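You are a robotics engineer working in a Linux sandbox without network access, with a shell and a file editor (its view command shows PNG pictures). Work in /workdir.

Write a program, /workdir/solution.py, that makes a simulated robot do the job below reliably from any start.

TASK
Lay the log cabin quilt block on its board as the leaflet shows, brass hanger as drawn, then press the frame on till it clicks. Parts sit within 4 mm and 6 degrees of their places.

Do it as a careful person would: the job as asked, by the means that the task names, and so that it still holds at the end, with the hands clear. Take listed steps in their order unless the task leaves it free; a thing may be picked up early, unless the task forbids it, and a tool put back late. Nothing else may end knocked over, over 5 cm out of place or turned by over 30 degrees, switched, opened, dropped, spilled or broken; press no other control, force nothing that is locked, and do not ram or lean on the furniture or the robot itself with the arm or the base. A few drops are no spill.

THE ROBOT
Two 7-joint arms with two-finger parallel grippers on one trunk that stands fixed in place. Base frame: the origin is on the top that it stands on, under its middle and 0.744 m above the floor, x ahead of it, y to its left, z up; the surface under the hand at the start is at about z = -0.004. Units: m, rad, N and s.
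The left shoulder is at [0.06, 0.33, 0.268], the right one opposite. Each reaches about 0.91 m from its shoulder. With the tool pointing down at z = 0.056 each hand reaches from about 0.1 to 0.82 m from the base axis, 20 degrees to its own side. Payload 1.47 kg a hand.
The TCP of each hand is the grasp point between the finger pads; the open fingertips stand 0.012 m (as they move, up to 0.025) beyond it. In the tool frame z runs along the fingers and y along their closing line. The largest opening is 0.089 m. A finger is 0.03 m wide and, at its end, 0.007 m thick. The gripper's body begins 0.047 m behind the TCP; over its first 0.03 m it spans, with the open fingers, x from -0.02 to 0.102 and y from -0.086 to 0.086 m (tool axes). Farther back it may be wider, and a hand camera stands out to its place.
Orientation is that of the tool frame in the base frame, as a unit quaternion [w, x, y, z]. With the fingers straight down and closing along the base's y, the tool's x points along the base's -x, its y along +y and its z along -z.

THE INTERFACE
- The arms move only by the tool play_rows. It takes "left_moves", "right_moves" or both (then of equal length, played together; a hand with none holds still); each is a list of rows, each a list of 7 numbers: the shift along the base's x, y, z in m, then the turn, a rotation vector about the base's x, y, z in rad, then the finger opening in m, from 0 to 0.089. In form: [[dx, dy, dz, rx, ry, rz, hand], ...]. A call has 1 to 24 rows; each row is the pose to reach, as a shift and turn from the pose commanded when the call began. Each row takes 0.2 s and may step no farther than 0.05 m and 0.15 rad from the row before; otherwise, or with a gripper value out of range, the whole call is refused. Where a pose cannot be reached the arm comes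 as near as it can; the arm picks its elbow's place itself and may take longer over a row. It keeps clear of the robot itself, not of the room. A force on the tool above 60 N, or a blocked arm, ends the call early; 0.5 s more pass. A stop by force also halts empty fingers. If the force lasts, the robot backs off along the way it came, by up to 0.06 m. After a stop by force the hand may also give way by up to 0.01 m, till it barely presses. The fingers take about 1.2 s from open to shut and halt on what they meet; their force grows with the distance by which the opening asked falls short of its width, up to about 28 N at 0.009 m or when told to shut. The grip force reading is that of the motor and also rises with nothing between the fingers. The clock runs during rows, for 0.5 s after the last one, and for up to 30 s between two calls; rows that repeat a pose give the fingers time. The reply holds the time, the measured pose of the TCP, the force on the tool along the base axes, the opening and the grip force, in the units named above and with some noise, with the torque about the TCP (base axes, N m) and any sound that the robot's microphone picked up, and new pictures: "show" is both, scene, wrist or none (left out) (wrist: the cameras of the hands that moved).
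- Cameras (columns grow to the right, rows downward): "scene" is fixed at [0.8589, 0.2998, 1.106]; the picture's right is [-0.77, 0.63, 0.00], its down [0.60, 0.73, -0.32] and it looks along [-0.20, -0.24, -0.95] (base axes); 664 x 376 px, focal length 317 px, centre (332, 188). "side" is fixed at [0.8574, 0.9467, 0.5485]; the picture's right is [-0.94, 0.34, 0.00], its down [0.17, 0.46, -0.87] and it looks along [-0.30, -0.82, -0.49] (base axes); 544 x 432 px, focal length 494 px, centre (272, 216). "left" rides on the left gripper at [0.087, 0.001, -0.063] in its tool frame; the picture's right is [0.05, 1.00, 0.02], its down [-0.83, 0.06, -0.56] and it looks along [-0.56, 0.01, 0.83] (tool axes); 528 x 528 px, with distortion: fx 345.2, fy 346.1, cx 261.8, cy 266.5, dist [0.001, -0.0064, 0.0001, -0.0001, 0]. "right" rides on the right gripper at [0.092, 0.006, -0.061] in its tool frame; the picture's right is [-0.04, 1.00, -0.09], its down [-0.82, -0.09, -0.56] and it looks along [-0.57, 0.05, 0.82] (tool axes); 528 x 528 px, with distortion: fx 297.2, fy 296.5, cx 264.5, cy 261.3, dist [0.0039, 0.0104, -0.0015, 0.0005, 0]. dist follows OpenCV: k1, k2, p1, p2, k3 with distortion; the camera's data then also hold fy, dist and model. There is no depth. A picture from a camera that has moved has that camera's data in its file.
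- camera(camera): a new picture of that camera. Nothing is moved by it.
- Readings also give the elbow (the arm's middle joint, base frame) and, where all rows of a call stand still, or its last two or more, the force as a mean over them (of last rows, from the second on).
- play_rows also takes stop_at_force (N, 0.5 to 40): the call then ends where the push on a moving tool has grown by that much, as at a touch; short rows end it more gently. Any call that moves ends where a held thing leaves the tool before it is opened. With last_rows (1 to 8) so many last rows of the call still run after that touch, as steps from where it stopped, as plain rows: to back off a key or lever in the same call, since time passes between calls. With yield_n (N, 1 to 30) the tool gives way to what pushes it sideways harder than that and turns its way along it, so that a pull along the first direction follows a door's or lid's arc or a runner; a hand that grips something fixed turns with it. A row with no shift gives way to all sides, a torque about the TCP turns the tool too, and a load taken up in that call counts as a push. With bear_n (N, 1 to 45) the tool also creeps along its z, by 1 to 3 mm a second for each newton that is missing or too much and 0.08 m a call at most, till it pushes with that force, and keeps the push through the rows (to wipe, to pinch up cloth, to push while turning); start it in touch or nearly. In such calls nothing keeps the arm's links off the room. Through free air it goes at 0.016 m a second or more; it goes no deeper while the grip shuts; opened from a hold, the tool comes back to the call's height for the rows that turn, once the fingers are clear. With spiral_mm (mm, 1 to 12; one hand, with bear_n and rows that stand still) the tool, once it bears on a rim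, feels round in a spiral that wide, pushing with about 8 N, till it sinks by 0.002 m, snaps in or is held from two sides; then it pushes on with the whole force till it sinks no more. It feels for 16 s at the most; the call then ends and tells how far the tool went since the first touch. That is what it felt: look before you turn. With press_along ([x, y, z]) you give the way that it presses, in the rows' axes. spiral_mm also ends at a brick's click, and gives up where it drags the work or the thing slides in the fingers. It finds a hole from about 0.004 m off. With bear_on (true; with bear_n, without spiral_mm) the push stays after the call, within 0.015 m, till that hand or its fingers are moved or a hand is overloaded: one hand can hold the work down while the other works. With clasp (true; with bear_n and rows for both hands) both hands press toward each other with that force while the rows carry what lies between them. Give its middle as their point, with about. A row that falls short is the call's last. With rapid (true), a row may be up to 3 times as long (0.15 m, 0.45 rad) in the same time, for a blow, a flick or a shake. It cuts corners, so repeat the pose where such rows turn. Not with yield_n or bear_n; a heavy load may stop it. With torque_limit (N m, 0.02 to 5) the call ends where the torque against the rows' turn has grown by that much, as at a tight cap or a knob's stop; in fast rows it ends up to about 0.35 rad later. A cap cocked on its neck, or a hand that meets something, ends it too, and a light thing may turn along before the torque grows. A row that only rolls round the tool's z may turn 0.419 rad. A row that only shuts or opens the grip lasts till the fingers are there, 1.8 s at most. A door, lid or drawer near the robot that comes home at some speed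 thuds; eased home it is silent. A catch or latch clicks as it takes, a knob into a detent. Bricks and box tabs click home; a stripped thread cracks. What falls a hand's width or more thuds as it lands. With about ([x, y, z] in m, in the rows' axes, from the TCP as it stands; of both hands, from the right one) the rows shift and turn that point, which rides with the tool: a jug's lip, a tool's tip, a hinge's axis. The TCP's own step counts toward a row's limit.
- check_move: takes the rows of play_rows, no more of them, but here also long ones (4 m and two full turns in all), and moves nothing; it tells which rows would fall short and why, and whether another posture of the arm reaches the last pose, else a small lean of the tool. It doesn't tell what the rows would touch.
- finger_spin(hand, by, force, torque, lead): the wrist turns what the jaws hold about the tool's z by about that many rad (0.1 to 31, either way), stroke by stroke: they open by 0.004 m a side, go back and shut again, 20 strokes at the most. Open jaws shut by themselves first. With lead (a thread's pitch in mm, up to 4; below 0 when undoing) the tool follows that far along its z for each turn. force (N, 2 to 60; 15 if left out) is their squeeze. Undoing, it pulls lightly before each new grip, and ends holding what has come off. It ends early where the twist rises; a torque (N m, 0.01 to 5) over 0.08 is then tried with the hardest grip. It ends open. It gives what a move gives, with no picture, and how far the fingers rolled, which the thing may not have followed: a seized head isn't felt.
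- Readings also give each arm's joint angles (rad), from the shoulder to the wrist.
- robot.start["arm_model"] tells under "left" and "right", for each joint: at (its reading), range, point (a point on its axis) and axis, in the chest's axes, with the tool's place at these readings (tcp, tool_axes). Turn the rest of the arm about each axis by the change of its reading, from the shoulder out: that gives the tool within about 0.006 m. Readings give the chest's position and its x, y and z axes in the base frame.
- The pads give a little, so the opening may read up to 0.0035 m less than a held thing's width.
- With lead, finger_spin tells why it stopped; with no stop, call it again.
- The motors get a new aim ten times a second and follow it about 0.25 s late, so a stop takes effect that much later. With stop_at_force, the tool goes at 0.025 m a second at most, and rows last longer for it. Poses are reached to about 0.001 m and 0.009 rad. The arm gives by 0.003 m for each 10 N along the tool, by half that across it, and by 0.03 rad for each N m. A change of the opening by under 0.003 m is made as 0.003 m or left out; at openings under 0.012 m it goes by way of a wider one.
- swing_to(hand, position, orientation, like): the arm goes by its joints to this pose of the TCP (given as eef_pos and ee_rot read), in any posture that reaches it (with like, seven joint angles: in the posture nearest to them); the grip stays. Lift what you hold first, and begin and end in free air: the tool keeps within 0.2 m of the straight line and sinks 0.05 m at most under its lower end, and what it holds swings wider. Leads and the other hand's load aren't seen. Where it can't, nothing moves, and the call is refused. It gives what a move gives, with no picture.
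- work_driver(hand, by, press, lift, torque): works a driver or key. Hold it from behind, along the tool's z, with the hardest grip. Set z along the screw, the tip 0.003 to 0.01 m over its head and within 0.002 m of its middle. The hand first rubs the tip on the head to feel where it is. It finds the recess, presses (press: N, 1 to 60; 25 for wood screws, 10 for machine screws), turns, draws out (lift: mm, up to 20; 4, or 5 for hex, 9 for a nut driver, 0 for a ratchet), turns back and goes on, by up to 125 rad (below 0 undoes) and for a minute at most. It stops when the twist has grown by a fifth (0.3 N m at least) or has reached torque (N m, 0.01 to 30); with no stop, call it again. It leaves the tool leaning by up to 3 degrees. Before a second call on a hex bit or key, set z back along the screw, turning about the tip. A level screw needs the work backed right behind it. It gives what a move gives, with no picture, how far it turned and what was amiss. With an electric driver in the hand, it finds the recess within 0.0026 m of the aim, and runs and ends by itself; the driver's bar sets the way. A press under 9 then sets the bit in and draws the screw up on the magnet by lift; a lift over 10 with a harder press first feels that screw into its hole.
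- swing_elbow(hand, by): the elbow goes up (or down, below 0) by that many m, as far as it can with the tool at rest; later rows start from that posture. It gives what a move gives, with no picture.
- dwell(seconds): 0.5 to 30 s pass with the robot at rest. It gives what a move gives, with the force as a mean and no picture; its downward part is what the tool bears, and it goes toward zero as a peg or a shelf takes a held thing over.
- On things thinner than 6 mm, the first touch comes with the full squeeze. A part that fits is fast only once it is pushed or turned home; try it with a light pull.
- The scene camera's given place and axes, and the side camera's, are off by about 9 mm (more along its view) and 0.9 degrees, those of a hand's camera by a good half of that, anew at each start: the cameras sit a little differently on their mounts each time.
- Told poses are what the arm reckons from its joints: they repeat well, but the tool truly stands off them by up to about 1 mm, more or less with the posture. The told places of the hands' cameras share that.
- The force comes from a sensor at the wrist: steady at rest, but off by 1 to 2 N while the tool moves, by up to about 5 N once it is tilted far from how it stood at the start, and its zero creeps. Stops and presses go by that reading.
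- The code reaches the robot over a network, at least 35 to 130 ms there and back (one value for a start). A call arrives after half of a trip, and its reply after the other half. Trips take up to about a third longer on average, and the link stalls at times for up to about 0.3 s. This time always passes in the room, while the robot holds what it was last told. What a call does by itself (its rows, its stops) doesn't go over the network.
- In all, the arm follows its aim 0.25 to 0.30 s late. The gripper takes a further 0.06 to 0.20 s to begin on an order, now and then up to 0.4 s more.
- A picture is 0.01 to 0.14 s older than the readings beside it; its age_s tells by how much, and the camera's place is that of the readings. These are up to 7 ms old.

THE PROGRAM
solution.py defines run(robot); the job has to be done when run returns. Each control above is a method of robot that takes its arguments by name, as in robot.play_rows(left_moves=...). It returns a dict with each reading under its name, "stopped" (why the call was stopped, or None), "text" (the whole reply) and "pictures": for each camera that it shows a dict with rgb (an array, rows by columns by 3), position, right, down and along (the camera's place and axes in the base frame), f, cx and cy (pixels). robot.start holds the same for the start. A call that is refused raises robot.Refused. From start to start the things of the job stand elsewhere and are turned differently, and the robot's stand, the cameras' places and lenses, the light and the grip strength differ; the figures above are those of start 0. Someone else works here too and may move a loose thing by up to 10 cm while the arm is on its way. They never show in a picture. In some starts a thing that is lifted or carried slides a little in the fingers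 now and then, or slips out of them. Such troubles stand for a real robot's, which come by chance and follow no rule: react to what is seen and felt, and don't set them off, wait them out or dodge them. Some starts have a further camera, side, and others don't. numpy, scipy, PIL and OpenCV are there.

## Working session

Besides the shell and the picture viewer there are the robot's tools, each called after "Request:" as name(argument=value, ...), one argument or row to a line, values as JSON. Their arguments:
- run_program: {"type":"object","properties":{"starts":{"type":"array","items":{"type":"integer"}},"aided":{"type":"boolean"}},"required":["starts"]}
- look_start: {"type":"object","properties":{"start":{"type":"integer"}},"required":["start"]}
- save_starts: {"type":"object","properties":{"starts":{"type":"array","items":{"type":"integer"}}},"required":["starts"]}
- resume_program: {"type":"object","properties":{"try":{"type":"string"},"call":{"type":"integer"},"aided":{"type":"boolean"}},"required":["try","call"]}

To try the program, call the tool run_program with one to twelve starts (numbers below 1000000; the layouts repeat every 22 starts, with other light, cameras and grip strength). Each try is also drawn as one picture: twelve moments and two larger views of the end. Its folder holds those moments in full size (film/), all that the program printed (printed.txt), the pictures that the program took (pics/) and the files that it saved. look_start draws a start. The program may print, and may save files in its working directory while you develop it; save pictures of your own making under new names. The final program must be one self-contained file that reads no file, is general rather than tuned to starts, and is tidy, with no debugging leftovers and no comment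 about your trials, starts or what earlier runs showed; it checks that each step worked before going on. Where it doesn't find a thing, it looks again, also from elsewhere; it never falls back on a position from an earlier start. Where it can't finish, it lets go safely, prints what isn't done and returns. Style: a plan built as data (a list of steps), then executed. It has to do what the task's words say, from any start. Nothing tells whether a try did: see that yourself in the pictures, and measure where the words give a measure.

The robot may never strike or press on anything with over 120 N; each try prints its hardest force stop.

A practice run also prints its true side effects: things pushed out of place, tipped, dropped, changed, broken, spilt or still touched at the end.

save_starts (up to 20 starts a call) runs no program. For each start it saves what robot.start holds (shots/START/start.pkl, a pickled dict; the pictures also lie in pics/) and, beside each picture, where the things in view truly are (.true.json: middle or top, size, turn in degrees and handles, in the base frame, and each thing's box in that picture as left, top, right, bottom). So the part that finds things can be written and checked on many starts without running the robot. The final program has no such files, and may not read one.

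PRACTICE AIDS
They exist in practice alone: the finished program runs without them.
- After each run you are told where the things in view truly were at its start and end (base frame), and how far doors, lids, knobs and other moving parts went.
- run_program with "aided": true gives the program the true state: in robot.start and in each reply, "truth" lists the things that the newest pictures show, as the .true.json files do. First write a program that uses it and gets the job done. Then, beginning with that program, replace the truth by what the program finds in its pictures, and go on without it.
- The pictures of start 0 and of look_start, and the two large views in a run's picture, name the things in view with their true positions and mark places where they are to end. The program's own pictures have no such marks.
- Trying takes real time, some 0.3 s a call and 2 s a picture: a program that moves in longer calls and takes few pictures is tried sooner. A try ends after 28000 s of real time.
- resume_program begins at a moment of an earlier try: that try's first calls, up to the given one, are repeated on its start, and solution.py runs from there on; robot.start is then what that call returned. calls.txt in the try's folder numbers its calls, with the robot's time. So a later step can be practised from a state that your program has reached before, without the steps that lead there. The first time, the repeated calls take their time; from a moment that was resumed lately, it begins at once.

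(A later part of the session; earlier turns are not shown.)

```bash
cd /workdir && cat src/c_spot.py src/d_arm.py
```

```text
# ---------------------------------------------------------------- spotting things

def plan_grid(centre, half, step, yaw=0.0):
    """A level square grid of points; columns run along the yaw."""
    span = np.arange(-half, half + step / 2, step)
    axes = turned(Z * yaw)
    return centre + span[None, :, None] * axes[:, 0] + span[:, None, None] * axes[:, 1]


def spot_square(view, thing, centre, half, scale=1.0):
    """The likeliest place of the empty board or the frame around a point on its support, with a score."""
    step = 0.004

    def sides(image, away, width, other=None):
        """Means along the four sides of a square round each point."""
        bands = cv2.blur(image, (width, 35)), cv2.blur(image if other is None else other, (35, width))
        return np.array([np.roll(band, sign * round(away * scale / step), axis)
                         for band, axis in zip(bands, (1, 0)) for sign in (1, -1)])

    def as_board(plan):
        """Thin lines on all four sides of a plain middle of the same shade."""
        light = plan[..., 2] + 0.2 * (plan[..., 1] - plan[..., 0])
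        slope_y, slope_x = np.clip(np.gradient(light), -0.1, 0.1)
        lines = sides(abs(cv2.blur(slope_x, (1, 15))), RIM_OUT, 9, abs(cv2.blur(slope_y, (15, 1))))
        shade = cv2.blur(light, (25, 25)) - sides(light, RIM_OUT, 3)
        clutter = cv2.blur(np.hypot(slope_x, slope_y), (25, 25))
        return 20 * (np.exp(np.log(lines + 1e-4).mean(0)) - clutter) - 3 * np.maximum(abs(shade) - 0.15, 0).mean(0)

    def as_frame(plan):
        """Four like bars of dark wood that stand out both ways."""
        bars = sides(plan, BAR, 3)
        contrast = np.minimum([norm(bars - sides(plan, BAR + d, 3)) for d in (-0.02, 0.02)], 0.5)
        unlike = norm(bars - bars.mean(0)).max(0) + np.maximum(norm((bars.mean(0) - WALNUT) * [1, 1, 0.5]) - 0.15, 0)
        return 2 * (contrast.mean((0, 1)) + contrast.min((0, 1)) - unlike)

    tints = tint(cv2.GaussianBlur(view.image, (0, 0), 0.7))
    best = (-np.inf, None)
    for yaw in np.arange(0, np.pi / 2, np.pi / 48):
        grid = plan_grid(centre + Z * RIM_TOP, half + 0.13, step, yaw)
        pixels = view.project(grid)
        scores = (as_frame if thing == "frame" else as_board)(view.sample(pixels, tints))
        scores[(abs(grid - centre)[..., :2].max(-1) > half) | ~view.inside(pixels, 30)] = -np.inf
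        k = np.unravel_index(scores.argmax(), scores.shape)
        if scores[k] > best[0]:
            best = float(scores[k]), Body(thing, grid[k] - Z * RIM_TOP, turned(Z * yaw), scale)
    return best


def hanger_evidence(view, board):
    """How plainly the view shows a ring at the hanger's place."""
    rays = np.array([turned(Z * angle)[:, 1] for angle in np.linspace(-2, 2, 21)])
    centres = HANGER_AT + np.array(list(product(*[np.linspace(-0.002, 0.002, 5)] * 2, [0])))[:, None]
    steps = []
    for radius in HANGER_RADII:
        within, without = (tint(view.sample(view.project(board.world(centres + (radius + d) * rays))))
                           for d in (-0.0015, 0.0015))
        steps.append(np.percentile(norm(within - without), 30, axis=1))
    return float(np.min(steps, 0).max() * view.sees(board.world(HANGER_AT)))


def turned_to_hanger(views, board):
    """The board with its y toward the hanger; None if the views leave that in doubt."""
    boards = [replace(board, axes=board.axes @ turned(Z * k * np.pi / 2)) for k in range(4)]
    evidence = [np.mean([hanger_evidence(view, b) for view in views]) for b in boards]
    print("hanger", np.array(evidence))  # DEV
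    return boards[np.argmax(evidence)] if max(evidence) > 1.5 * sorted(evidence)[2] + 0.02 else None


def tint_misfit(piece, tints):
    fabric = FABRICS[piece.colour]
    return norm((tints - fabric.tint) / fabric.spread)


def print_misfit(piece, deviations):
    return norm(np.log((deviations + 0.02) / np.add(FABRICS[piece.colour].print, 0.02))) / 0.25


def clearness(view, body):
    """How clearly the piece's fabric lies at this place and ends at its outline, up to 1."""
    half = half_size(body.thing)
    grid = top_grid(half, 0.03)
    tints = tint(view.sample(view.project(body.world(grid))))
    shown = view.sees(body.world(grid))

    def covered(longer, wider):
        box = Box(body.position, body.axes, body.scale * half + [longer, wider, 0])
        return hidden(view.eye, 2 * body.world(grid) - view.eye, [box])

    top = shown & (abs(grid[:, :2]) < half[:2] - 0.0015).all(1)
    around = shown & ~covered(0.002, 0.002)
    inner = [top & (sign * grid[:, k] > half[k] - 0.009) for k in (0, 1) for sign in (1, -1)]
    outer = [around & covered(*grown) & (sign * grid[:, k] > 0)
             for k, grown in enumerate([(0.009, -0.002), (-0.002, 0.008)]) for sign in (1, -1)]
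    if min(part.sum() for part in inner + outer) < 8:
        return 0.0

    def likeness(part):
        own, other = (np.exp(-cdist(tints[part], tints[pool][::pool.sum() // 300 + 1], "sqeuclidean",
                                    w=[400, 400, 200])).mean(1) + 1e-5 for pool in (top, np.any(outer, 0)))
        return np.mean(own / (own + other))

    misfit = np.hypot(tint_misfit(body.thing, tints[top].mean(0)), print_misfit(body.thing, tints[top].std(0)))
    return float(min(map(likeness, inner)) - max(map(likeness, outer)) - 0.2 * max(misfit - 3.5, 0))


class Overhead:
    """A view redrawn from above, round a point at the height of the pieces' tops."""
    STEP = 0.002

    def __init__(self, view, centre, half):
        self.view, self.centre, self.half = view, centre, half
        fine = plan_grid(centre, half, self.STEP / 2)
        self.grid = fine[::2, ::2]
        colours = view.sample(view.project(fine))
        self.sharp, self.soft, self.broad = (tint(cv2.GaussianBlur(colours, (0, 0), blur)[::2, ::2])
                                             for blur in (0.7, 3.0, 4.5))
        self.plain = tint(cv2.medianBlur(colours.astype(np.uint8), 13)[::2, ::2].astype(np.float32))
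        self.printed = np.sqrt(abs(cv2.blur((self.sharp - self.plain) ** 2, (11, 11))))
        self.shown = view.sees(self.grid)

    def sample(self, layer, points):
        return self.view.sample((points - self.grid[0, 0, :2]) / self.STEP, layer)

    def guesses(self, piece, scale, count=4):
        """Rough places where a bar of the piece's size and colour stands out."""
        pattern = np.array(FABRICS[piece.colour].print)
        likely = self.shown & (tint_misfit(piece, self.broad) < 4.5) & (self.printed > 0.25 * pattern).all(-1)
        likely[::2, ::2] = likely[1::2, 1::2] = False
        tops = self.grid[likely][np.argsort(tint_misfit(piece, self.broad[likely]))[:4000]]
        if not len(tops):
            return
        long, wide, high = half_size(piece) * scale
        cells = np.linspace(0.007 - long, long - 0.007, piece.length + 2)
        rows = np.linspace(0.005 - wide, wide - 0.005, piece.width + 2)
        sides = [[(x, s * wide, 0, s) for x in cells] for s in (1, -1)]
        sides += [[(s * long, y, s, 0) for y in rows] for s in (1, -1)]
        rim = np.concatenate(sides)
        splits = np.cumsum([len(side) for side in sides])[:-1]
        sight = self.view.eye - tops
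        flank = sight[:, :2] * 2 * high / (sight[:, 2:] + 2 * high)
        yaws = np.arange(0, np.pi / piece.width, np.pi / (12 + 4 * piece.length))
        scores = []
        for yaw in yaws:
            spin = turned(Z * yaw)[:2, :2]
            border, out = tops[:, None, :2] + rim[:, :2] @ spin.T, rim[:, 2:] @ spin.T
            inner = self.sample(self.soft, border - 0.007 * out)
            outer = self.sample(self.plain, border + 0.005 * out + flank[:, None] * (flank @ out.T > 0)[..., None])
            mean = inner.mean(1, keepdims=True)
            stands_out = norm((outer - mean) * [1, 1, 0.6])
            strays = np.maximum(norm((inner - mean) * [1, 1, 0.6]) - 0.7 * norm(pattern), 0)
            edge = (stands_out - strays) / (stands_out + strays + 0.12)
            by_side = np.array([part.mean(1) for part in np.split(edge, splits, 1)])
            misfit = np.hypot(tint_misfit(piece, mean[:, 0]),
                              print_misfit(piece, self.sample(self.sharp, border - 0.007 * out).std(1)))
            scores.append(by_side.mean(0) + 0.5 * by_side.min(0) - 0.015 * misfit ** 2)
        best_yaw, best = yaws[np.argmax(scores, 0)], np.max(scores, 0)
        for _ in range(count):
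            k = best.argmax()
            if best[k] > 0.1:
                yield Body(piece, tops[k] - Z * high, turned(Z * best_yaw[k]), scale)
                best[(abs((tops - tops[k]) @ turned(Z * best_yaw[k])) < [long, wide + 0.005, 1]).all(1)] = 0

    def spot(self, thing, scale):
        """The likely places of a piece or the frame, as (clearness, body)."""
        if thing == "frame":
            score, body = spot_square(self.view, thing, self.centre - Z * THICK * scale, self.half, scale)
            if score < 0.2:
                return []
            body, share = refine(self.view, search(self.view, body, 0.012, 0.05), LYING)
            print("     square", round(score, 2), round(share, 2), body.position)  # DEV
            return [(np.sqrt(min(score, 1.0) * share), body)]
        bodies = [refine(self.view, search(self.view, body, 0.012, 1.2 * thing.width / thing.length ** 1.5, steps=8), LYING)[0]
                  for body in self.guesses(thing, scale)]
        return [(clearness(self.view, body), body) for body in bodies]

# ---------------------------------------------------------------- the arms

OPEN = 0.089
PAD_THICK, PAD_WIDE = 0.007, 0.030
# A finger's thickness from so far behind its tip.
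FINGER_PROFILE = [(0.0, PAD_THICK), (0.011, 0.014), (0.05, 0.022), (0.057, 0.035), (0.064, 0.06)]
# With the tool pointing down: the wrist's place from the TCP, and its longest way from the shoulder.
WRIST_BACK, WRIST_UP, WRIST_REACH = 0.076, 0.247, 0.645
NEAREST = 0.155
HIGH = 0.38
TOUCH = 3.0


class Trouble(Exception):
    """Something didn't go as planned; the step may be tried again."""


def tip_length(opening):
    """How far the fingertips stand beyond the TCP."""
    return float(np.interp(opening, [0, 0.02, 0.04, 0.06, OPEN], [0.0243, 0.025, 0.0237, 0.021, 0.0119]))


def pointing_down(position, yaw):
    return Pose(np.asarray(position, float), turned(Z * yaw) @ np.diag([1.0, -1.0, -1.0]))


def nearest_on(path, position):
    between = [Pose(a.position + t * (b.position - a.position), turned(t * rotvec(b.axes @ a.axes.T)) @ a.axes)
               for a, b in zip(path, path[1:]) for t in np.linspace(0, 1, 21)]
    return min(between, key=lambda pose: norm(pose.position - position))


class Arm:
    """One arm, with its hand camera."""

    def __init__(self, robot, side):
        self.robot, self.side = robot, side
        self.reply = robot.start
        self.model = robot.start["arm_model"][side]
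        self.chest = np.array(robot.start["chest position"])
        self.shoulder = self.chest + self.model["point"][0]
        self.aim = self.pose
        self.opening = OPEN
        self.mount = np.zeros(6)
        self.clicked = False
        self.parked = False
        self.held = None

    def note(self, reply):
        self.reply = reply
        self.clicked |= any(sound in str(reply.get("heard")) for sound in ("click", "snap"))

    def read(self, name):
        return np.array(self.reply[f"{self.side}_{name}"])

    @property
    def pose(self):
        return Pose(self.read("eef_pos"), Rotation.from_quat(np.roll(self.read("ee_rot"), -1)).as_matrix())

    @property
    def gap(self):
        return float(self.read("finger_gap"))

    @property
    def load(self):
        """Where the held thing is."""
        return self.held.carried_by(self.pose)

    @property
    def yaw(self):
        return heading(self.aim.axes[:, 0])

    def bearing(self, position):
        return heading(position - self.shoulder)

    def radius(self, position):
        return norm((position - self.shoulder)[..., :2])

    def polar(self, radius, bearing, z):
        return at_height(self.shoulder + radius * turned(Z * bearing)[:, 0], z)

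    def twist(self, position, yaw):
        """The last joint's angle for a tool that points down."""
        return wrap(yaw - self.bearing(position))

    def farthest(self, z):
        return WRIST_BACK + np.sqrt(WRIST_REACH ** 2 - (z + WRIST_UP - self.shoulder[2]) ** 2)

    def spare_reach(self, position):
        """How far a place on the table lies within the reach of the upright tool."""
        return np.minimum(self.radius(position) - NEAREST, self.farthest(0.08) - self.radius(position))

    def within_reach(self, position):
        radius = np.clip(self.radius(position), NEAREST + 0.08, self.farthest(position[2]) - 0.025)
        return self.polar(radius, self.bearing(position), position[2])

    def easy_yaw(self, position, yaw, period=np.pi):
        """Of the yaws that serve equally, the one that turns the camera away from the robot."""
        ahead = 0.7 * self.bearing(position)
        return ahead + wrap(yaw - ahead, period)

    def tips_at(self, position, yaw, opening):
        """The pose with the fingertips at a place: upright, or leaning as far as the reach demands."""
        excess = self.radius(position) - np.clip(self.radius(position), NEAREST + 0.025, self.farthest(0.08) - 0.02)
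        lean = -np.arcsin(np.clip(excess / WRIST_UP, -0.5, 0.5))
        axes = turned(lean * turned(Z * self.bearing(position))[:, 1]) @ pointing_down(position, yaw).axes
        return Pose(position - tip_length(opening) * axes[:, 2], axes)

    def holding_at(self, goal):
        """The tool's pose that puts the held thing at a goal."""
        axes = goal.axes @ self.held.axes.T
        return Pose(goal.position - axes @ self.held.position, axes)

    def tip_corners(self):
        tool = self.pose
        corners = product((PAD_WIDE / 2, -PAD_WIDE / 2), np.array([1, -1]) * (self.gap / 2 + PAD_THICK))
        return tool.position + np.array([(x, y, tip_length(self.gap)) for x, y in corners]) @ tool.axes.T

    def tool_pose(self, angles):
        """Forward kinematics."""
        axes, origin = np.eye(3), self.chest
        for angle, at, point, axis in zip(angles, *(self.model[k] for k in ("at", "point", "axis"))):
            spin = turned(np.multiply(axis, angle - at))
            axes, origin = axes @ spin, origin + axes @ (point - spin @ point)
        return Pose(origin + axes @ self.model["tcp"], axes @ np.transpose(self.model["tool_axes"]))

    def swing(self, goal):
        """Go by the joints to a pose, into the posture with the elbow up."""
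        def error(angles):
            tool = self.tool_pose(angles)
            return np.r_[tool.position - goal.position, rotvec(tool.axes @ goal.axes.T) / 3, angles[2] / 50]

        like = least_squares(error, [0, 0.3, 0, 1.8, 0, 1.2, 0], bounds=np.transpose(self.model["range"])).x
        self.reply = self.robot.swing_to(
            hand=self.side, position=goal.position.tolist(), like=like.tolist(),
            orientation=np.roll(Rotation.from_matrix(goal.axes).as_quat(), 1).tolist())
        self.aim = goal
        if self.reply["stopped"] or not self.arrived():
            self.aim = self.pose
            raise Trouble(f"the {self.side} arm didn't finish its swing")

    def arrived(self):
        return (norm(self.pose.position - self.aim.position) < 0.004
                and norm(rotvec(self.pose.axes @ self.aim.axes.T)) < 0.03)

    def path(self, start, goal, pace):
        """Poses from start to goal, in an arc round the shoulder and within the last joint's range."""
        def unfolded(pose):
            yaw = heading(pose.axes[:, 0])
            lean = rotvec(pointing_down(pose.position, yaw).axes.T @ pose.axes)
            return np.r_[self.radius(pose.position), self.bearing(pose.position), pose.position[2],
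                         self.bearing(pose.position) + self.twist(pose.position, yaw), lean]

        a, b = unfolded(start), unfolded(goal)
        d = b - a
        count = max(norm(d[:3] * [1, max(a[0], b[0]), 1]) / pace, (abs(d[3]) + norm(d[4:])) / 0.14, 1)
        poses = []
        for state in np.linspace(a, b, int(np.ceil(count)) + 1)[1:]:
            upright = pointing_down(self.polar(*state[:3]), state[3])
            poses.append(Pose(upright.position, upright.axes @ turned(state[4:])))
        return poses

    def move(self, *goals, opening=None, pace=0.045, rest=0, **options):
        """Go through the goals and rest for some rows. Returns whether a touch ended the move."""
        if opening is not None:
            self.opening = float(opening)
        poses = [self.aim]
        for goal in goals:
            poses += self.path(poses[-1], goal, pace)
        poses = poses[1:] + poses[-1:] * rest
        while poses:
            batch, poses = poses[:22], poses[22:]
            rows = [np.r_[p.position - self.aim.position, rotvec(p.axes @ self.aim.axes.T), self.opening].tolist()
                    for p in batch]
            self.note(self.robot.play_rows(**{f"{self.side}_moves": rows}, **options))
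            stopped = self.reply["stopped"]
            if stopped and "as was asked" in stopped:
                self.aim = nearest_on([self.aim, *batch], self.pose.position)
                return True
            self.aim = batch[-1]
            if stopped or "out of reach" in self.reply["text"] or not self.arrived():
                self.aim = self.pose
                raise Trouble(f"the {self.side} arm didn't arrive ({stopped or 'it fell short'})")
        return False

    def shift(self, by, **options):
        return self.move(Pose(self.aim.position + by, self.aim.axes), **options)

    def lift(self, z, **options):
        """Straight up to at least this height."""
        if self.aim.position[2] < z - 0.001:
            self.shift(Z * (z - self.aim.position[2]), **options)

    def lower(self, by):
        """Slowly down. Returns whether it touched something."""
        return self.shift(-Z * by, pace=0.004, stop_at_force=TOUCH)

    def back_off(self):
        """Up and out of touch, from wherever a press or a stop has left the tool."""
        rows = [[0, 0, z, 0, 0, 0, self.opening] for z in (0.015, 0.03, 0.045, 0.045, 0.045)]
        self.note(self.robot.play_rows(**{f"{self.side}_moves": rows}))
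        self.aim = self.pose

    def set_fingers(self, opening):
        if opening != self.opening:
            self.move(self.aim, opening=opening, rest=2)

    def rise(self):
        """Up to above everything on the table."""
        if self.aim.position[2] < HIGH - 0.005:
            self.lift(0.07)
            self.move(*(pointing_down(self.within_reach(at_height(self.aim.position, z)), self.yaw)
                        for z in np.linspace(self.aim.position[2], HIGH, 3)[1:]))

    def park(self):
        if not self.parked:
            bearing = 1.35 * np.sign(self.shoulder[1])
            self.rise()
            self.swing(pointing_down(self.polar(0.36, bearing, HIGH), bearing))
            self.parked = True

    def travel(self, goal, **options):
        """Go to a pose with an empty hand; if the way is long, over everything on the table."""
        if norm((goal.position - self.aim.position)[:2]) > 0.16:
            self.rise()
            self.swing(Pose(self.within_reach(at_height(goal.position, HIGH)), goal.axes))
        self.move(goal, **options)

    def hover(self, position, yaw, opening):
        """Bring the fingertips to a place from above."""
        goal = self.tips_at(position, yaw, opening)
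        if norm((goal.position - self.aim.position)[:2]) > 0.005:
            self.lift(goal.position[2] + 0.03)
            self.travel(Pose(goal.position + Z * 0.03, goal.axes))
            self.set_fingers(opening)
        self.move(goal)
        self.set_fingers(opening)

    def feel_top(self, position, yaw, spread, opening=0.0):
        """The height of what lies at a place, by touch; None if nothing is met."""
        self.hover(position + Z * spread, yaw, opening)
        return self.tip_corners()[:, 2].min() if self.lower(2 * spread) else None

    def drag(self, by):
        """Press lightly on what the fingertips touch, and slide it along."""
        self.shift(-Z * 0.002, rest=1)
        self.shift(by, pace=0.002)
        self.shift(Z * 0.02)

    def finger_boxes(self, margin=0.001):
        tool, boxes = self.pose, []
        for side, (begin, thick) in product((1, -1), FINGER_PROFILE):
            centre = [0, side * (self.gap + thick) / 2, tip_length(self.gap) - (begin + 0.075) / 2]
            half = np.array([PAD_WIDE, thick, 0.075 - begin]) / 2 + margin
            boxes.append(Box(tool.position + tool.axes @ centre, tool.axes, half))
        return boxes

    def look(self):
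        picture = self.robot.camera(camera=self.side)["pictures"][self.side]
        return View(picture, self.mount, self.finger_boxes())

    def look_at(self, point, yaw, height, slant=0.45, aside=0.0):
        """A picture of a point from a camera so high above it."""
        goal = pointing_down(point, yaw)
        place = point + goal.axes @ [slant * height - 0.09, aside, 0.062 - height]
        self.lift(min(place[2], point[2] + 0.08))
        self.travel(Pose(self.within_reach(place), goal.axes), opening=OPEN, rest=2)
        return self.look()

    def sweep(self, bearings):
        """Pictures of the table from high above, at these bearings toward the arm's own side."""
        self.rise()
        views = []
        for bearing in np.sign(self.shoulder[1]) * bearings:
            upright = pointing_down(self.polar(0.52, bearing, HIGH), bearing)
            self.swing(Pose(upright.position, upright.axes @ turned(Y * 0.35)))
            self.move(self.aim, opening=OPEN, rest=2)
            views.append(self.look())
        return views
```

```bash
cd /workdir && sed -n 1,300p src/e_job.py
```

```text
# ---------------------------------------------------------------- the job

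HOVER = 0.008
GRIP_DEPTH = 0.0075
CARRY = 0.045
SQUEEZE = 0.007
# A part goes in this far clear of its neighbours, and is then moved this far past touching them.
STAND_OFF, NUDGE = 0.0035, 0.0008
# The reach that an arm must have to spare to pick a thing up, and to work it into its seat.
TO_PICK, TO_SEAT = 0.02, 0.033
TRIES = 8

Grip = namedtuple("Grip", "point width")


def name(thing):
    return thing if isinstance(thing, str) else f"{thing.colour} {thing.length} x {thing.width} piece"


def require(condition, complaint):
    if not condition:
        raise Trouble(complaint)


def grip_on(body):
    """Where a body is gripped from above, across its y: a piece at its middle, the frame at a bar's."""
    if body.thing == "frame":
        return Grip(body.world([0, BAR, FRAME_TOP]), (PLATE - WINDOW) * body.scale)
    return Grip(body.world(Z * THICK / 2), 2 * half_size(body.thing)[1] * body.scale)


def quarter_turns(body):
    return [replace(body, axes=body.axes @ turned(Z * k * np.pi / 2)) for k in range(4)]


def facing(body, yaw):
    """The body turned by quarters to come nearest to a yaw."""
    return min(quarter_turns(body), key=lambda turn: abs(wrap(turn.yaw - yaw)))


def tilted(body, pivot, turn, shift):
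    """The pose of a body turned about a point and then shifted."""
    spin = turned(turn)
    return Pose(pivot + spin @ (body.position - pivot) + shift, spin @ body.axes)


def shows_fabric(view, body):
    print("     fabric", tint_misfit(body.thing, top_tints(view, body).mean(0)).round(1))  # DEV
    return tint_misfit(body.thing, top_tints(view, body).mean(0)) < 6


class Bench:
    """Finds the things on the table and keeps track of them."""

    def __init__(self, robot):
        self.robot = robot
        self.arms = [Arm(robot, side) for side in ("left", "right")]
        self.failures = 0
        self.surveys = 0
        self.overview = {}
        self.board = None
        self.board_lost = False
        self.work_area = None
        self.loose = {}
        self.laid = []

    @property
    def scale(self):
        return self.board.scale

    @property
    def table(self):
        return self.board.position[2]

    def tray_top(self, position):
        """The place at the height of a piece's top in a tray."""
        return at_height(position, self.table + TRAY_FLOOR + THICK * self.scale)

    def seat(self, thing):
        """Where a thing belongs; a piece lies snug against its outer neighbour."""
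        if thing == "frame":
            return replace(self.board, thing=thing, position=self.board.world(Z * FLOOR))
        pitch, out = CELL - PLAY, np.array(thing.out)
        middle = [thing.x * pitch, thing.y * pitch, FLOOR + THICK / 2] + out * (POCKET - 4 * pitch)
        return Body(thing, self.board.world(middle), self.board.axes @ turned(Z * out[0] * np.pi / 2), self.scale)

    def block_boxes(self, margin, but=None):
        return [box for piece in self.laid if piece != but for box in self.seat(piece).boxes(margin)]

    def use(self, arm):
        """Work with this arm from now on, with the other one out of its way."""
        for other in self.arms:
            if other is not arm:
                other.park()
        self.arm, arm.parked = arm, False
        return arm

    def arm_for(self, place, seat=None):
        """The arm that best reaches a place, if possible along with a seat."""
        def merit(arm):
            both = -1 if seat is None else min(arm.spare_reach(place) - TO_PICK, arm.spare_reach(seat) - TO_SEAT)
            return 1 + both if both > 0 else arm.spare_reach(place)

        return max(self.arms, key=merit)

    def look_around(self, place):
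        return self.arm.look_at(place, self.arm.bearing(place), 0.32, slant=0.55)

    def survey(self):
        """Picture the whole table with both hand cameras, from other places each time."""
        bearings = np.array([0.6, -0.1, -0.8]) + 0.3 * np.sin(2 * self.surveys)
        self.surveys += 1
        self.overview = {arm: self.use(arm).sweep(bearings) for arm in self.arms}

    # ---- the board

    def find_board(self):
        self.survey()
        score, board = max((spot_square(view, "board", at_height(view.eye, 0.0), 0.35)
                            for views in self.overview.values() for view in views), key=lambda found: found[0])
        print("board", score, board.position)  # DEV
        require(score > 0.3, "no board is in sight")
        self.measure_board(self.arm_for(board.position), board.position, feel=True)

    def match_cameras(self):
        if self.failures:
            self.refind_board()
        self.measure_board(next(arm for arm in self.arms if not arm.mount.any()), self.board.position, feel=False)

    def measure_board(self, arm, centre, feel):
        """Find the board's place and size, and the error of the camera's mount, from views all round."""
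        self.use(arm)
        views, boards, height = [], [], centre[2]
        for twist, above, aside in [(1.5, 0.30, 0), (2.3, 0.22, 0.03), (0.5, 0.17, -0.03),
                                    (-0.7, 0.28, 0.06), (-1.5, 0.19, 0), (-2.3, 0.28, -0.06)]:
            yaw = arm.bearing(centre) + twist
            if min(other.radius(centre + 0.13 * turned(Z * yaw)[:, 0]) for other in self.arms) < 0.2:
                continue
            view = arm.look_at(centre, yaw, above, aside=aside)
            board = search(view, spot_square(view, "board", centre, 0.12)[1], 0.012, 0.05, 0.1, 5)
            board, share = refine(view, search(view, board, 0.003, 0.01, 0.02, 3), ANYHOW)
            print("cal", board.position, round(board.scale, 3), round(share, 2))  # DEV
            if share > 0.5:
                views.append(view)
                boards.append(board)
                centre = at_height(board.position, height)
        require(len(views) >= 3, "the board's edges don't show")
        if feel:
            floor = arm.feel_top(centre + Z * FLOOR, arm.bearing(centre), 0.025)
            require(floor is not None, "the board wasn't felt")
            height = floor - FLOOR * boards[0].scale
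        mount, board, error = calibrate(views, boards, height)
        print("mount", mount, board.position, board.scale, error)  # DEV
        require(error < 0.6, "the pictures of the board disagree")
        board = turned_to_hanger(views, board)
        require(board, "the hanger doesn't show")
        arm.mount, self.board = mount, board
        for view in self.overview[arm]:
            view.remount(mount)

    def follow_board(self, view, guesses=(), screens=()):
        """Bring the board's place up to date."""
        known, fits = self.board, []
        for self.board in [*guesses, known]:
            fits.append(refine(view, self.board, LEVEL, (6, 3, 2), [*screens, *self.block_boxes(0.002)]))
        board, share = max(fits, key=lambda fit: fit[1])
        print("   board", [round(f[1], 2) for f in fits], known.local(board.position)[:2] * 1e3, round(wrap(board.yaw - known.yaw), 4))  # DEV
        self.board_lost = share < 0.4
        require(not self.board_lost, "the board isn't where it was")
        self.board = board

    def look_at_board(self):
        view = self.arm.look_at(self.board.position, self.arm.easy_yaw(self.board.position, self.arm.yaw), 0.2)
        self.follow_board(view, [search(view, self.board, 0.008, 0.04, screens=self.block_boxes(0.002))])
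        return view

    def refind_board(self):
        """Find the board after it has been moved: by its first piece if that is laid."""
        self.use(self.arm_for(self.board.position))
        view = self.look_around(self.board.position)
        if self.laid:
            seat = self.seat(self.laid[0])
            found = Overhead(view, grip_on(seat).point, 0.2).spot(seat.thing, self.scale)
            guesses = [self.board.relative_to(seat).carried_by(facing(body, seat.yaw)) for _, body in found]
        else:
            guesses = [facing(spot_square(view, "board", self.board.position, 0.13, self.scale)[1], self.board.yaw)]
        guesses = [replace(guess, position=at_height(guess.position, self.table)) for guess in guesses]
        self.follow_board(view, [search(view, guess, 0.006, 0.04) for guess in guesses])
        if not self.laid:
            self.board = turned_to_hanger([view], self.board) or self.board

    # ---- the loose parts

    def overheads(self):
        return [Overhead(view, self.tray_top(arm.polar(0.5, arm.bearing(view.eye), 0.0)), 0.36)
                for arm, views in self.overview.items() for view in views]

    def is_known(self, body):
        """Whether a sighting is only the board, or a laid piece of the same fabric."""
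        if body.thing == "frame":
            return "frame" not in self.loose and norm(body.position - self.board.position) < 0.1
        alike = [self.seat(piece) for piece in self.laid if piece.colour == body.thing.colour]
        return any((abs(seat.local(body.position)[:2]) < [0.025, 0.008]).all() for seat in alike)

    def sightings(self, overheads, thing):
        """Where the pictures show a loose thing, the clearest first, as (clearness, body)."""
        found = []
        for overhead in overheads:
            found += [(score, body) for score, body in overhead.spot(thing, self.scale)
                      if score > 0.2 and not self.is_known(body)]
            if any(score > 0.9 for score, _ in found):
                break
        return sorted(found, key=lambda sighting: -sighting[0])

    def find_parts(self):
        if self.failures:
            self.survey()
        overheads = self.overheads()
        for thing in [*PIECES, "frame"]:
            for score, body in self.sightings(overheads, thing)[:1]:
                print(name(thing), round(score, 2), body.position)  # DEV
                self.loose[thing] = body
        require(self.loose, "no parts are in sight")
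        corners = self.board.world(list(product((PLATE, -PLATE), (PLATE, -PLATE), [0])))
        self.work_area = Delaunay(np.r_[corners, [body.position for body in self.loose.values()]][:, :2])

    def guesses(self, thing):
        """Places to look for a thing: where it was, what shows round there, and what a new survey shows."""
        if thing in self.loose:
            yield self.loose[thing]
            place = self.tray_top(self.loose[thing].position)
            yield from (body for _, body in self.sightings([Overhead(self.look_around(place), place, 0.22)], thing)[:2])
        self.survey()
        yield from (body for _, body in self.sightings(self.overheads(), thing)[:3])

    def locate(self, thing):
        """Find a loose thing from close by, with the arm that is to take it."""
        for guess in self.guesses(thing):
            arm = self.use(self.arm_for(guess.position, self.seat(thing).position))
            yaw = arm.easy_yaw(guess.position, guess.yaw + 0.5 * np.sin(2 * self.failures))
            view = arm.look_at(guess.position, yaw, 0.27 if thing == "frame" else 0.2, slant=0.5)
            levels = (Overhead(view, self.tray_top(guess.position) + Z * up, 0.13) for up in (0, 0.012, 0.024))
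            for score, body in self.sightings(levels, thing)[:1]:
                print("   close", arm.side, round(score, 2), body.position, (body.position - guess.position) * 1e3)  # DEV
                if score > 0.6 - 0.05 * self.failures:
                    self.loose[thing] = body
                    return body
            if thing != "frame" and norm(guess.position - self.board.position) < PLATE and shows_fabric(view, guess):
                return guess
        raise Trouble(f"the {name(thing)} wasn't found")

    def free_spot(self, body):
        """A bare place for a piece, in reach of this arm and of the one that is to lay it; None if there is none."""
        arms = self.arm, self.arm_for(self.seat(body.thing).position)
        centre = self.board.position + 0.17 * unit(at_height(body.position - self.board.position, 0.0))
        view = self.look_around(centre)
        taken = [box for other in (self.board, *self.loose.values()) for box in other.boxes(0.002)]
        step = 0.002
        footprint = np.ones(np.ceil(2 * (half_size(body.thing)[1::-1] * self.scale + [0.013, 0.008]) / step).astype(int))
        best = (1.0, None)
        for yaw in np.arange(0, np.pi, np.pi / 12):
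            grid = plan_grid(centre, 0.25, step, yaw)
            plan = tint(cv2.GaussianBlur(view.sample(view.project(grid)), (0, 0), 1.5))
            busy = np.where(view.sees(grid, taken), norm(np.dstack(np.gradient(plan, axis=(0, 1)))), 1.0)
            cost = cv2.dilate(busy, footprint, borderValue=1.0) + 0.1 * norm(grid - centre)
            spare = np.min([arm.spare_reach(grid) for arm in arms], 0)
            cost[(spare < TO_PICK + 0.01) | (self.work_area.find_simplex(grid[..., :2]) < 0)] = 1.0
            if cost.min() < best[0]:
                best = cost.min(), Pose(grid.reshape(-1, 3)[cost.argmin()] + Z * THICK / 2, turned(Z * yaw))
        print("   spot", round(best[0], 3), best[1] and (best[1].position, round(heading(best[1].axes[:, 0]), 2)))  # DEV
        return best[1]


class Job(Bench):
    """Handles the parts."""

    def __init__(self, robot):
        super().__init__(robot)
        self.homes = {}
        self.as_gripped = None
        self.going_in = None

    # ---- picking up and putting down

    def lies_flat(self, body):
        underside = body.position[2] - (0 if body.thing == "frame" else THICK * self.scale / 2)
        return underside < self.table + TRAY_FLOOR + 0.002

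    def turned_for_grip(self, body):
        """Of the turns that leave a body looking the same, the one whose grip suits the arm best."""
        arm, seat = self.arm, self.seat(body.thing)
        if body.thing == "frame":
            return max(quarter_turns(body), key=lambda frame: min(
                arm.spare_reach(grip_on(place).point) for place in (frame, facing(seat, frame.yaw))))
        return replace(body, axes=turned(Z * arm.easy_yaw(body.position, body.yaw, np.pi / body.thing.width)))

    def felt(self, body):
```

```bash
cd /workdir && sed -n 300,620p src/e_job.py; cat src/dev.py; cat ed.py calls.py tr.py
```

```text
    def felt(self, body):
        """The body at the height at which its top is felt."""
        point = grip_on(body).point
        top = self.arm.feel_top(point, self.arm.easy_yaw(point, body.yaw), 0.012 if self.lies_flat(body) else 0.03)
        require(top is not None, "nothing was felt there")
        print("   top", round((top - point[2]) * 1e3, 2), round((top - self.table - THICK * self.scale) * 1e3, 2))  # DEV
        return replace(body, position=body.position + Z * (top - point[2]))

    def fetch(self, thing):
        """Get a thing squarely into a hand that reaches its seat, setting it down on the way if need be."""
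        if self.board_lost:
            self.refind_board()
        seat = self.seat(thing).position
        for _ in range(3):
            body = self.felt(self.turned_for_grip(self.locate(thing)))
            spot = None if self.lies_flat(body) else self.homes.get(thing)
            in_reach = self.arm.spare_reach(seat) > TO_SEAT or self.arm is self.arm_for(seat)
            if thing != "frame" and not spot and not (self.lies_flat(body) and in_reach):
                spot = self.free_spot(body)
            self.homes[thing] = spot or Pose(body.position, body.axes)
            self.pick_up(body)
            if not spot:
                return
            self.put_down()
        raise Trouble("it doesn't come to lie where it can be taken")

    def pick_up(self, body):
        arm, grip, flat = self.arm, grip_on(body), self.lies_flat(body)
        opening, yaw = grip.width + (0.006 if flat else 0.014), arm.easy_yaw(grip.point, body.yaw)
        arm.hover(grip.point + Z * HOVER, yaw, opening)
        view = arm.look()
        before = body  # DEV
        body, share = refine(view, search(view, body, 0.008, 0.02 if flat else 0.1, steps=8), LEVEL)
        plainly = share if body.thing == "frame" else clearness(view, body)
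        print("   hover", round(share, 2), round(plainly, 2), before.local(body.position) * 1e3, round(wrap(body.yaw - before.yaw), 4))  # DEV
        lenient = body.thing != "frame" and (not flat or self.failures > 2)
        require(plainly > 0.3 or lenient and shows_fabric(view, body), "it isn't under the fingers")
        grip = grip_on(body)
        arm.move(arm.tips_at(grip.point + Z * HOVER, yaw + wrap(body.yaw - yaw, np.pi), opening), rest=1)
        arm.lower(HOVER + GRIP_DEPTH + (0 if flat else 0.004))
        if arm.tip_corners()[:, 2].mean() > grip.point[2] - 0.005:
            self.make_room(body)
            raise Trouble("the fingers had no room beside it")
        arm.set_fingers(grip.width - SQUEEZE)
        print("   gap", arm.gap, round(grip.width, 4), round((grip.point[2] - arm.tip_corners()[:, 2].mean()) * 1e3, 1))  # DEV
        if abs(arm.gap - grip.width) > (0.002 if flat else 0.005):
            arm.set_fingers(opening)
            raise Trouble("the fingers didn't close on its width")
        # The pads turn the thing square to themselves and centre it.
        across = arm.pose.axes[:, 1] * np.sign(arm.pose.axes[:, 1] @ body.axes[:, 1])
        squared = tilted(body, grip.point, np.cross(body.axes[:, 1], across),
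                         across * (across @ (arm.pose.position - grip.point)))
        view = arm.look()
        before = replace(body, **squared._asdict())  # DEV
        body, share = refine(view, replace(body, **squared._asdict()), IN_GRIP)
        print("   held", round(share, 2), before.local(body.position) * 1e3, rotvec(before.axes.T @ body.axes), body.relative_to(arm.pose).position * 1e3)  # DEV
        arm.held, self.as_gripped = body.relative_to(arm.pose), (view, body)
        arm.shift(Z * CARRY, pace=0.015)

    def check_grip(self, view):
        before, body = self.as_gripped
        require(slip(before, view, body) < 2.5, "it slid in the fingers")

    def release(self):
        arm, body = self.arm, self.arm.load
        arm.set_fingers(grip_on(body).width + 0.005)
        arm.held, self.loose[body.thing] = None, replace(body, axes=turned(Z * body.yaw))
        arm.shift(Z * 0.02, pace=0.01)

    def put_down(self):
        """Set the held thing down at its home."""
        arm, body, home = self.arm, self.arm.load, self.homes[self.arm.held.thing]
        yaw = heading(home.axes[:, 0])
        yaw = body.yaw + wrap(yaw - body.yaw, np.pi / 2) if body.thing == "frame" else arm.easy_yaw(home.position, yaw)
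        self.going_in = None
        height = max(body.position[2], home.position[2] + CARRY)
        arm.shift(Z * (height - body.position[2]), pace=0.015)
        arm.move(arm.holding_at(Pose(at_height(home.position, height), turned(Z * yaw))), pace=0.03, rest=1)
        arm.lower(height - home.position[2] + 0.003)
        print("   put", (arm.load.position - home.position) * 1e3)  # DEV
        self.release()

    def make_room(self, body):
        """Slide a thing sideways, away from what lies in the fingers' way."""
        arm, grip, side = self.arm, grip_on(body), body.axes[:, 1]
        yaw = arm.easy_yaw(grip.point, body.yaw)
        blocked = arm.feel_top(grip.point + side * (grip.width / 2 + 0.016), yaw, HOVER, opening=0.012) is not None
        print("   room", blocked)  # DEV
        require(arm.feel_top(grip.point, yaw, HOVER) is not None, "nothing was felt there")
        arm.drag(side * (-0.012 if blocked else 0.012))

    def recover(self):
        """Get the hands off the work, and put back what is held."""
        arm = self.arm
        if arm.held and arm.gap < grip_on(arm.load).width - 0.005:
            arm.held, self.loose[arm.load.thing] = None, arm.load
        for hand in self.arms:
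            if hand.pose.position[2] < HIGH - 0.05:
                hand.back_off()
        if arm.held:
            self.put_down()

    # ---- the block

    def lay(self, piece):
        print("LAY", name(piece))  # DEV
        if self.going_in != piece:
            self.fetch(piece)
            if not self.insert(piece):
                self.put_down()
                self.push_home(self.laid[-4:])
                raise Trouble("it didn't go in")
        self.going_in = None
        require(self.feels_laid(piece), "it doesn't lie flat in its place")
        if not self.looks_laid(self.look_at_board(), piece):
            self.push_home([piece])
            require(shows_fabric(self.look_at_board(), self.seat(piece)), "it doesn't show in its place")
        self.laid.append(piece)
        del self.loose[piece]

    def insert(self, piece):
        """Put the held piece in: one end first, against the wall there, then down and outward. Returns if it went."""
        arm, half = self.arm, half_size(piece) * self.scale
        yaw = arm.easy_yaw(self.seat(piece).position, self.seat(piece).yaw, np.pi / piece.width)
        wall = (THICK if self.laid else RIM_TOP - FLOOR) * self.scale
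        slack = (POCKET - (8 - piece.length) * (CELL - PLAY) / 2) * self.scale - half[0]
        dip = 0.0035
        slope = min(dip / half[0], 0.09)

        def over_seat(height, ahead, out, tilt=0.0):
            seat, outward = facing(self.seat(piece), yaw), self.board.axes @ piece.out
            forward = np.cross(Z, outward)
            return arm.holding_at(tilted(seat, seat.position + forward * half[0] - Z * half[2], -tilt * outward,
                                         height * Z + ahead * forward + out * outward))

        inward = -min(norm(self.board.local(self.seat(piece).position)[:2]), arm.spare_reach(self.seat(piece).position) / 2)
        for height, out in (CARRY - FLOOR, inward), (wall + 0.012, -STAND_OFF):
            arm.move(over_seat(height, slack - STAND_OFF, out, slope), pace=0.03, rest=1)
            view = arm.look()
            self.check_grip(view)
            self.follow_board(view, screens=arm.load.boxes(0.002))
        arm.move(over_seat(wall + 0.004, slack - STAND_OFF, -STAND_OFF, slope))
        if arm.lower(0.004 + dip):
            print("   stuck")  # DEV
            return False
        arm.move(over_seat(wall - dip, slack + NUDGE, -STAND_OFF, slope), pace=0.002)
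        print("   pushed", arm.read("ft_force"))  # DEV
        arm.move(over_seat(wall - dip, slack + NUDGE, -STAND_OFF), over_seat(wall - dip - 0.002, slack, -STAND_OFF),
                 over_seat(-0.003, slack, -STAND_OFF), pace=0.002, stop_at_force=TOUCH)
        # Beside another piece, the outer finger lands on that before the held one reaches the floor.
        height = arm.load.position[2] - self.seat(piece).position[2]
        print("   down", round(height * 1e3, 2), arm.read("ft_force"), arm.read("torque"))  # DEV
        if height > (dip if piece in PIECES[:4] else wall - dip - 0.001):
            return False
        arm.move(over_seat(height + 0.001, slack, -STAND_OFF), over_seat(height + 0.001, NUDGE, NUDGE), pace=0.002)
        self.check_grip(arm.look())
        self.release()
        return True

    def feels_laid(self, piece):
        seat = self.seat(piece)
        point = grip_on(seat).point
        top = self.arm.feel_top(point, self.arm.easy_yaw(point, seat.yaw, np.pi / piece.width), THICK)
        print("   felt", top and round((top - point[2]) * 1e3, 2))  # DEV
        return top is not None and abs(top - point[2]) < 0.002

    def looks_laid(self, view, piece):
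        """Whether the view shows a piece well within 4 mm and 6 degrees of its seat."""
        seat = self.seat(piece)
        body, share = refine(view, seat, LEVEL, screens=self.block_boxes(-0.001, piece) + self.board.boxes(-0.001))
        print("   laid", round(share, 2), seat.local(body.position)[:2] * 1e3, round(wrap(body.yaw - seat.yaw), 4))  # DEV
        return (share > 0.2 and (abs(seat.local(body.position)[:2]) < [0.003, 0.002]).all()
                and abs(wrap(body.yaw - seat.yaw)) < np.radians(4) and shows_fabric(view, body))

    def push_home(self, pieces):
        """Push strips outward against their neighbours, with shut fingers."""
        for piece in (piece for piece in pieces if piece.out != MIDDLE):
            arm = self.use(self.arm_for(self.board.position))
            self.look_at_board()
            seat, outward = self.seat(piece), self.board.axes @ piece.out
            beside = grip_on(seat).point - outward * (grip_on(seat).width / 2 + PAD_THICK + 0.008)
            if arm.feel_top(beside, arm.easy_yaw(beside, seat.yaw), HOVER) is None:
                arm.shift(outward * (0.008 + NUDGE), pace=0.002, stop_at_force=2 * TOUCH)
                print("   home", name(piece), arm.read("ft_force"))  # DEV

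    def check_block(self):
        """Look the whole block over, and lay again what has been taken from it."""
        self.refind_board()
        view = self.look_at_board()
        self.laid = [piece for piece in self.laid if self.looks_laid(view, piece) or self.feels_laid(piece)]
        for piece in PIECES:
            if piece not in self.laid:
                self.lay(piece)

    # ---- the frame

    def set_frame(self):
        """Hook a far corner of the frame over the board's rim, draw it in, and let the frame down level."""
        print("LAY frame")  # DEV
        self.fetch("frame")
        arm, yaw = self.arm, self.arm.load.yaw
        rim, dip, slope = (RIM_TOP - FLOOR) * self.scale, 0.005, 0.04

        def over_seat(height, out, tilt=0.0):
            seat = facing(self.seat("frame"), yaw)
            corner = seat.axes @ (X - Y)
            return arm.holding_at(tilted(seat, seat.world(RIM_OUT * (X - Y)), tilt * np.cross(Z, corner),
                                         height * Z + out * corner))

        arm.move(over_seat(CARRY, 0.0), pace=0.02, rest=1)
        view = arm.look()
        frame, share = refine(view, arm.load, IN_GRIP, (5, 2))
        print("   carried", round(share, 2), arm.load.local(frame.position) * 1e3, rotvec(arm.load.axes.T @ frame.axes))  # DEV
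        require(share > 0.5, "it slid in the fingers")
        arm.held = frame.relative_to(arm.pose)
        self.board_lost = sum(shows_fabric(view, self.seat(piece)) for piece in PIECES[-5:]) < 3
        require(not self.board_lost, "the board isn't where it was")
        for hand in self.arms:
            hand.clicked = False
        arm.move(over_seat(rim + 0.012, STAND_OFF, slope), pace=0.01)
        require(not arm.lower(0.012 + dip), "its corner didn't go over the rim")
        arm.move(over_seat(rim - dip, -2 * NUDGE, slope), pace=0.002)
        print("   drawn", arm.read("ft_force"))  # DEV
        arm.move(over_seat(rim - dip, -2 * NUDGE), over_seat(0.0, -2 * NUDGE), pace=0.001, stop_at_force=TOUCH)
        print("   down", self.seat("frame").local(arm.load.position) * 1e3, arm.load.axes[2])  # DEV
        self.release()
        for side in quarter_turns(self.see_frame()):
            point = grip_on(side).point
            top = arm.feel_top(point, arm.easy_yaw(point, side.yaw), 0.02)
            print("   bar", top and round((top - point[2]) * 1e3, 2))  # DEV
            require(top is not None and abs(top - point[2]) < 0.004, "it doesn't sit round the rim")

    def see_frame(self):
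        """The frame on the board, at the height of its seat."""
        seat = self.seat("frame")
        view = self.arm.look_at(seat.position, self.arm.bearing(seat.position), 0.27, slant=0.5)
        guesses = seat, spot_square(view, "frame", seat.position, 0.12, self.scale)[1]
        frame, share = max((refine(view, search(view, guess, 0.008, 0.04), LEVEL) for guess in guesses),
                           key=lambda fit: fit[1])
        print("   frame", round(share, 2), seat.local(frame.position) * 1e3)  # DEV
        require(share > 0.3, "the frame doesn't show on the board")
        return frame

    def press_frame(self):
        """Press on two opposite sides at once, harder and harder till it clicks."""
        frame = self.see_frame()
        spots = [frame.world([x * BAR, y * BAR, FRAME_TOP]) for x, y in product((-1, 0, 1), repeat=2) if x or y]

        def merit(pair):
            spare = min(arm.spare_reach(spot) for arm, spot in zip(self.arms, pair))
            return min(spare, TO_SEAT) + 0.02 * unit(pair[0] - pair[1])[1]

        pair = sorted(zip(spots, spots[::-1]), key=merit, reverse=True)[self.failures % 2]
        for arm, spot, splay in zip(self.arms, pair, (0.2, -0.2)):
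            arm.parked = False
            arm.hover(spot + Z * 0.012, heading(pair[0] - pair[1]) - np.pi / 2 + splay, 0.0)
        require(all(arm.lower(0.016) for arm in self.arms), "the frame wasn't felt")
        still = [[0.0] * 7] * 8
        for force in (5, 10, 16, 24, 34, 44):
            reply = self.robot.play_rows(left_moves=still, right_moves=still, bear_n=force)
            for arm in self.arms:
                arm.note(reply)
            print("   press", force, [(arm.read("ft_force"), (arm.tip_corners().mean(0) - spot) * 1e3) for arm, spot in zip(self.arms, pair)], reply.get("heard"))  # DEV
            if reply["stopped"] or any(arm.clicked for arm in self.arms):
                break
        self.recover()
        require(any(arm.clicked for arm in self.arms), "no click was heard")

    def withdraw(self):
        self.recover()
        for arm in self.arms:
            arm.park()


# ---------------------------------------------------------------- the plan

Step = namedtuple("Step", "what action arguments", defaults=[()])
WITHDRAW = Step("take the hands clear", Job.withdraw)
PLAN = [
    Step("find the board and its hanger", Job.find_board),
    Step("match the other hand's camera to the board", Job.match_cameras),
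    Step("find the parts", Job.find_parts),
    *(Step(f"lay the {name(piece)}", Job.lay, (piece,)) for piece in PIECES),
    Step("check the block", Job.check_block),
    Step("set the frame on", Job.set_frame),
    Step("press the frame till it clicks", Job.press_frame),
    WITHDRAW,
]


def carry_out(job, step):
    """Try a step until it has worked. Returns whether it did."""
    for failures in range(TRIES):
        job.failures = failures
        try:
            if failures:
                job.recover()
            step.action(job, *step.arguments)
            checkpoint(job)  # DEV
            return True
        except (Trouble, job.robot.Refused) as trouble:
            print(f"Couldn't {step.what} yet: {trouble}")
    return False


def run(robot):
    job = Job(robot)
    for done, step in enumerate(PLAN):
        if skip(job, done): continue  # DEV
        if not carry_out(job, step):
            carry_out(job, WITHDRAW)
            print("Not done: " + "; ".join(left.what for left in PLAN[done:]))
            return
    print("The block is laid and the frame has clicked on.")

# ---- dev harness
import pickle as _pk, time as _time, builtins as _bi
class _Rec:
    def __init__(s, robot):
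        s._r=robot; s.start=robot.start; s.Refused=robot.Refused; s.log=[]; s.t=0; s.truth=robot.start.get('truth')
        s._add('start',{},robot.start)
    def _add(s,name,kw,r):
        q=dict(r)
        if q.get('pictures'):
            q['pictures']={c:{**p,'rgb':cv2.imencode('.png',p['rgb'],[cv2.IMWRITE_PNG_COMPRESSION,1])[1]} for c,p in q['pictures'].items()}
            s.truth=r.get('truth')
            for p in r['pictures'].values(): p['call']=len(s.log)
        s.t=r.get('time',s.t); s.log.append((name,kw,q))
    def __getattr__(s,name):
        f=getattr(s._r,name)
        def call(**kw):
            try: r=f(**kw)
            except s.Refused as e:
                s.log.append((name,kw,{'refused':str(e)})); raise
            s._add(name,kw,r); return r
        return call
_f=lambda b:(tuple(b.thing) if not isinstance(b.thing,str) else b.thing,b.position,b.axes,b.scale)
_g=lambda t:Body(t[0] if isinstance(t[0],str) else Piece(*t[0]),*t[1:])
_step=[0,0]
def checkpoint(job):
    _pk.dump(dict(board=_f(job.board),loose=[_f(b) for b in job.loose.values()],laid=len(job.laid),arms=[(a.mount,a.parked,a.opening,tuple(a.aim)) for a in job.arms],t=job.robot.t,step=_step[0],arm=job.arms.index(job.arm),area=job.work_area and job.work_area.points,pose=job.arm.pose.position),open(f'ck{len(job.robot.log)-1}.pkl','wb'))
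def restore(job,d):
    job.board=_g(d['board']); job.loose={b.thing:b for b in map(_g,d['loose'])}; job.laid=PIECES[:d['laid']]; job.arm=job.arms[d['arm']]
    if d['area'] is not None: job.work_area=Delaunay(d['area'])
    for a,x in zip(job.arms,d['arms']): a.mount,a.parked,a.opening=x[:3]; a.aim=Pose(*x[3])
    _step[1]=d['step']+1
def resume(job):
    import glob
    C=[(f,_pk.load(open(f,'rb'))) for f in glob.glob('/workdir/runs/*/ck*.pkl')]
    f,d=min([c for c in C if 'step' in c[1]],key=lambda c:abs(c[1]['t']-job.robot.t)*1e-4+sum(norm(x[3][0]-a.pose.position) for a,x in zip(job.arms,c[1]['arms'])))
    print('resume',f); restore(job,d)
    for a in job.arms: print('MOUNT',a.side,a.mount)
def skip(job,k):
    if k==0 and job.robot.t>5: resume(job)
    _step[0]=k; return k<_step[1]
_run=run
def run(robot):
    global print, refine
    rec=_Rec(robot); t0=_time.time()
    np.set_printoptions(precision=4,suppress=True,linewidth=200)
    print=lambda *a: _bi.print(f'[{len(rec.log)-1} {rec.t:.0f}s]',*a,file=open('dbg.txt','a'))
    fits=[]; _refine=refine
    def refine(view,body,*a,**k):
        b,q=_refine(view,body,*a,**k); fits.append((view.picture.get('call'),b.thing if isinstance(b.thing,str) else tuple(b.thing),b.position,b.axes,b.scale,q,body.position,body.axes)); return b,q
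    try: _run(rec)
    except Trouble as e: print('TROUBLE',e)
    finally:
        _pk.dump(fits,open('fits.pkl','wb')); _pk.dump(rec.log,open('log.pkl','wb')); _bi.print('MB',__import__('resource').getrusage(0).ru_maxrss//1024,'real',round(_time.time()-t0),open('dbg.txt').read().count('Couldn'),open('dbg.txt').read().split('\n')[-2][:70])
class Ed:
    def __init__(s,p): s.p='/workdir/src/'+p; s.s=open(s.p).read()
    def __call__(s,a,b):
        assert s.s.count(a)==1,(s.s.count(a),a)
        s.s=s.s.replace(a,b); open(s.p,'w').write(s.s); return s
    def between(s,a,b,new):
        i=s.s.index(a); j=s.s.index(b,i); s.s=s.s[:i]+new+s.s[j:]; open(s.p,'w').write(s.s); return s
from util import *
import sys
from scipy.spatial.transform import Rotation as Ro
np.set_printoptions(precision=2,suppress=True,linewidth=200)
L=pickle.load(open(f'/workdir/runs/{sys.argv[1]}/log.pkl','rb')); prev=None
for i,(n,kw,r) in enumerate(L):
    if int(sys.argv[2])<=i<=int(sys.argv[3]):
        if n=='play_rows':
            s='left' if 'left_moves' in kw else 'right'; rows=np.array(kw[s+'_moves']); R=lambda q:Ro.from_quat(np.roll(q[s+'_ee_rot'],-1))
            print(i,r['time'],len(rows),rows[-1]*1e3,'->',(np.array(r[s+'_eef_pos'])-prev[s+'_eef_pos'])*1e3,(R(r)*R(prev).inv()).as_rotvec()*1e3,r[s+'_ft_force'],(r['stopped'] or '')[:30])
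            if len(sys.argv)>4: print('     ',r['text'].split('time:')[0][:300], r[s+'_joint angles'])
        else: print(i,n)
    if 'left_eef_pos' in r: prev=r
"tr.py RUN i j : true offsets of laid pieces from their snug seats (along, outward, up, yaw, tilt), when they change"
from util import *
import sys
exec(code())
run=sys.argv[1]; L=pickle.load(open(f'runs/{run}/log.pkl','rb')); F=pickle.load(open(f'runs/{run}/fits.pkl','rb')); j=Bench.__new__(Bench); last={}
for i in range(int(sys.argv[2]),min(len(L),int(sys.argv[3])+1)):
    f=[f for f in F if f[0]==i and f[1]=='board' and f[5]>.4]
    if not f: continue
    f=max(f,key=lambda f:f[5]); j.board=Body(*f[1:5]); out=[]
    T=[t for t in L[i][2]['truth'] if t['name'] in('quilt strip','hearth square')]
    for p in PIECES:
        s=j.seat(p); o=j.board.axes@(p.out if any(p.out) else Y)
        for t in T:
            d=np.array(t['centre'])-s.position
            if norm(d)<.012: out.append(f"{p.colour[:2]}{p.length}({d@np.cross(Z,o)*1e3:.0f},{d@o*1e3:.0f}"+(f",z{d[2]*1e3:.0f}" if abs(d[2])>.0014 else '')+(f",T{t['tilt']}" if t['tilt'] else '')+')')
    b=[np.array(t['centre'])-j.board.world([0,.012,0]) for t in L[i][2]['truth'] if t['name']=='backing board']
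    print(i,(j.board.position[:2]*1e3).round(1),b and (b[0][:2]*1e3).round(1),*out[-int(sys.argv[4]) if len(sys.argv)>4 else 0:])
```

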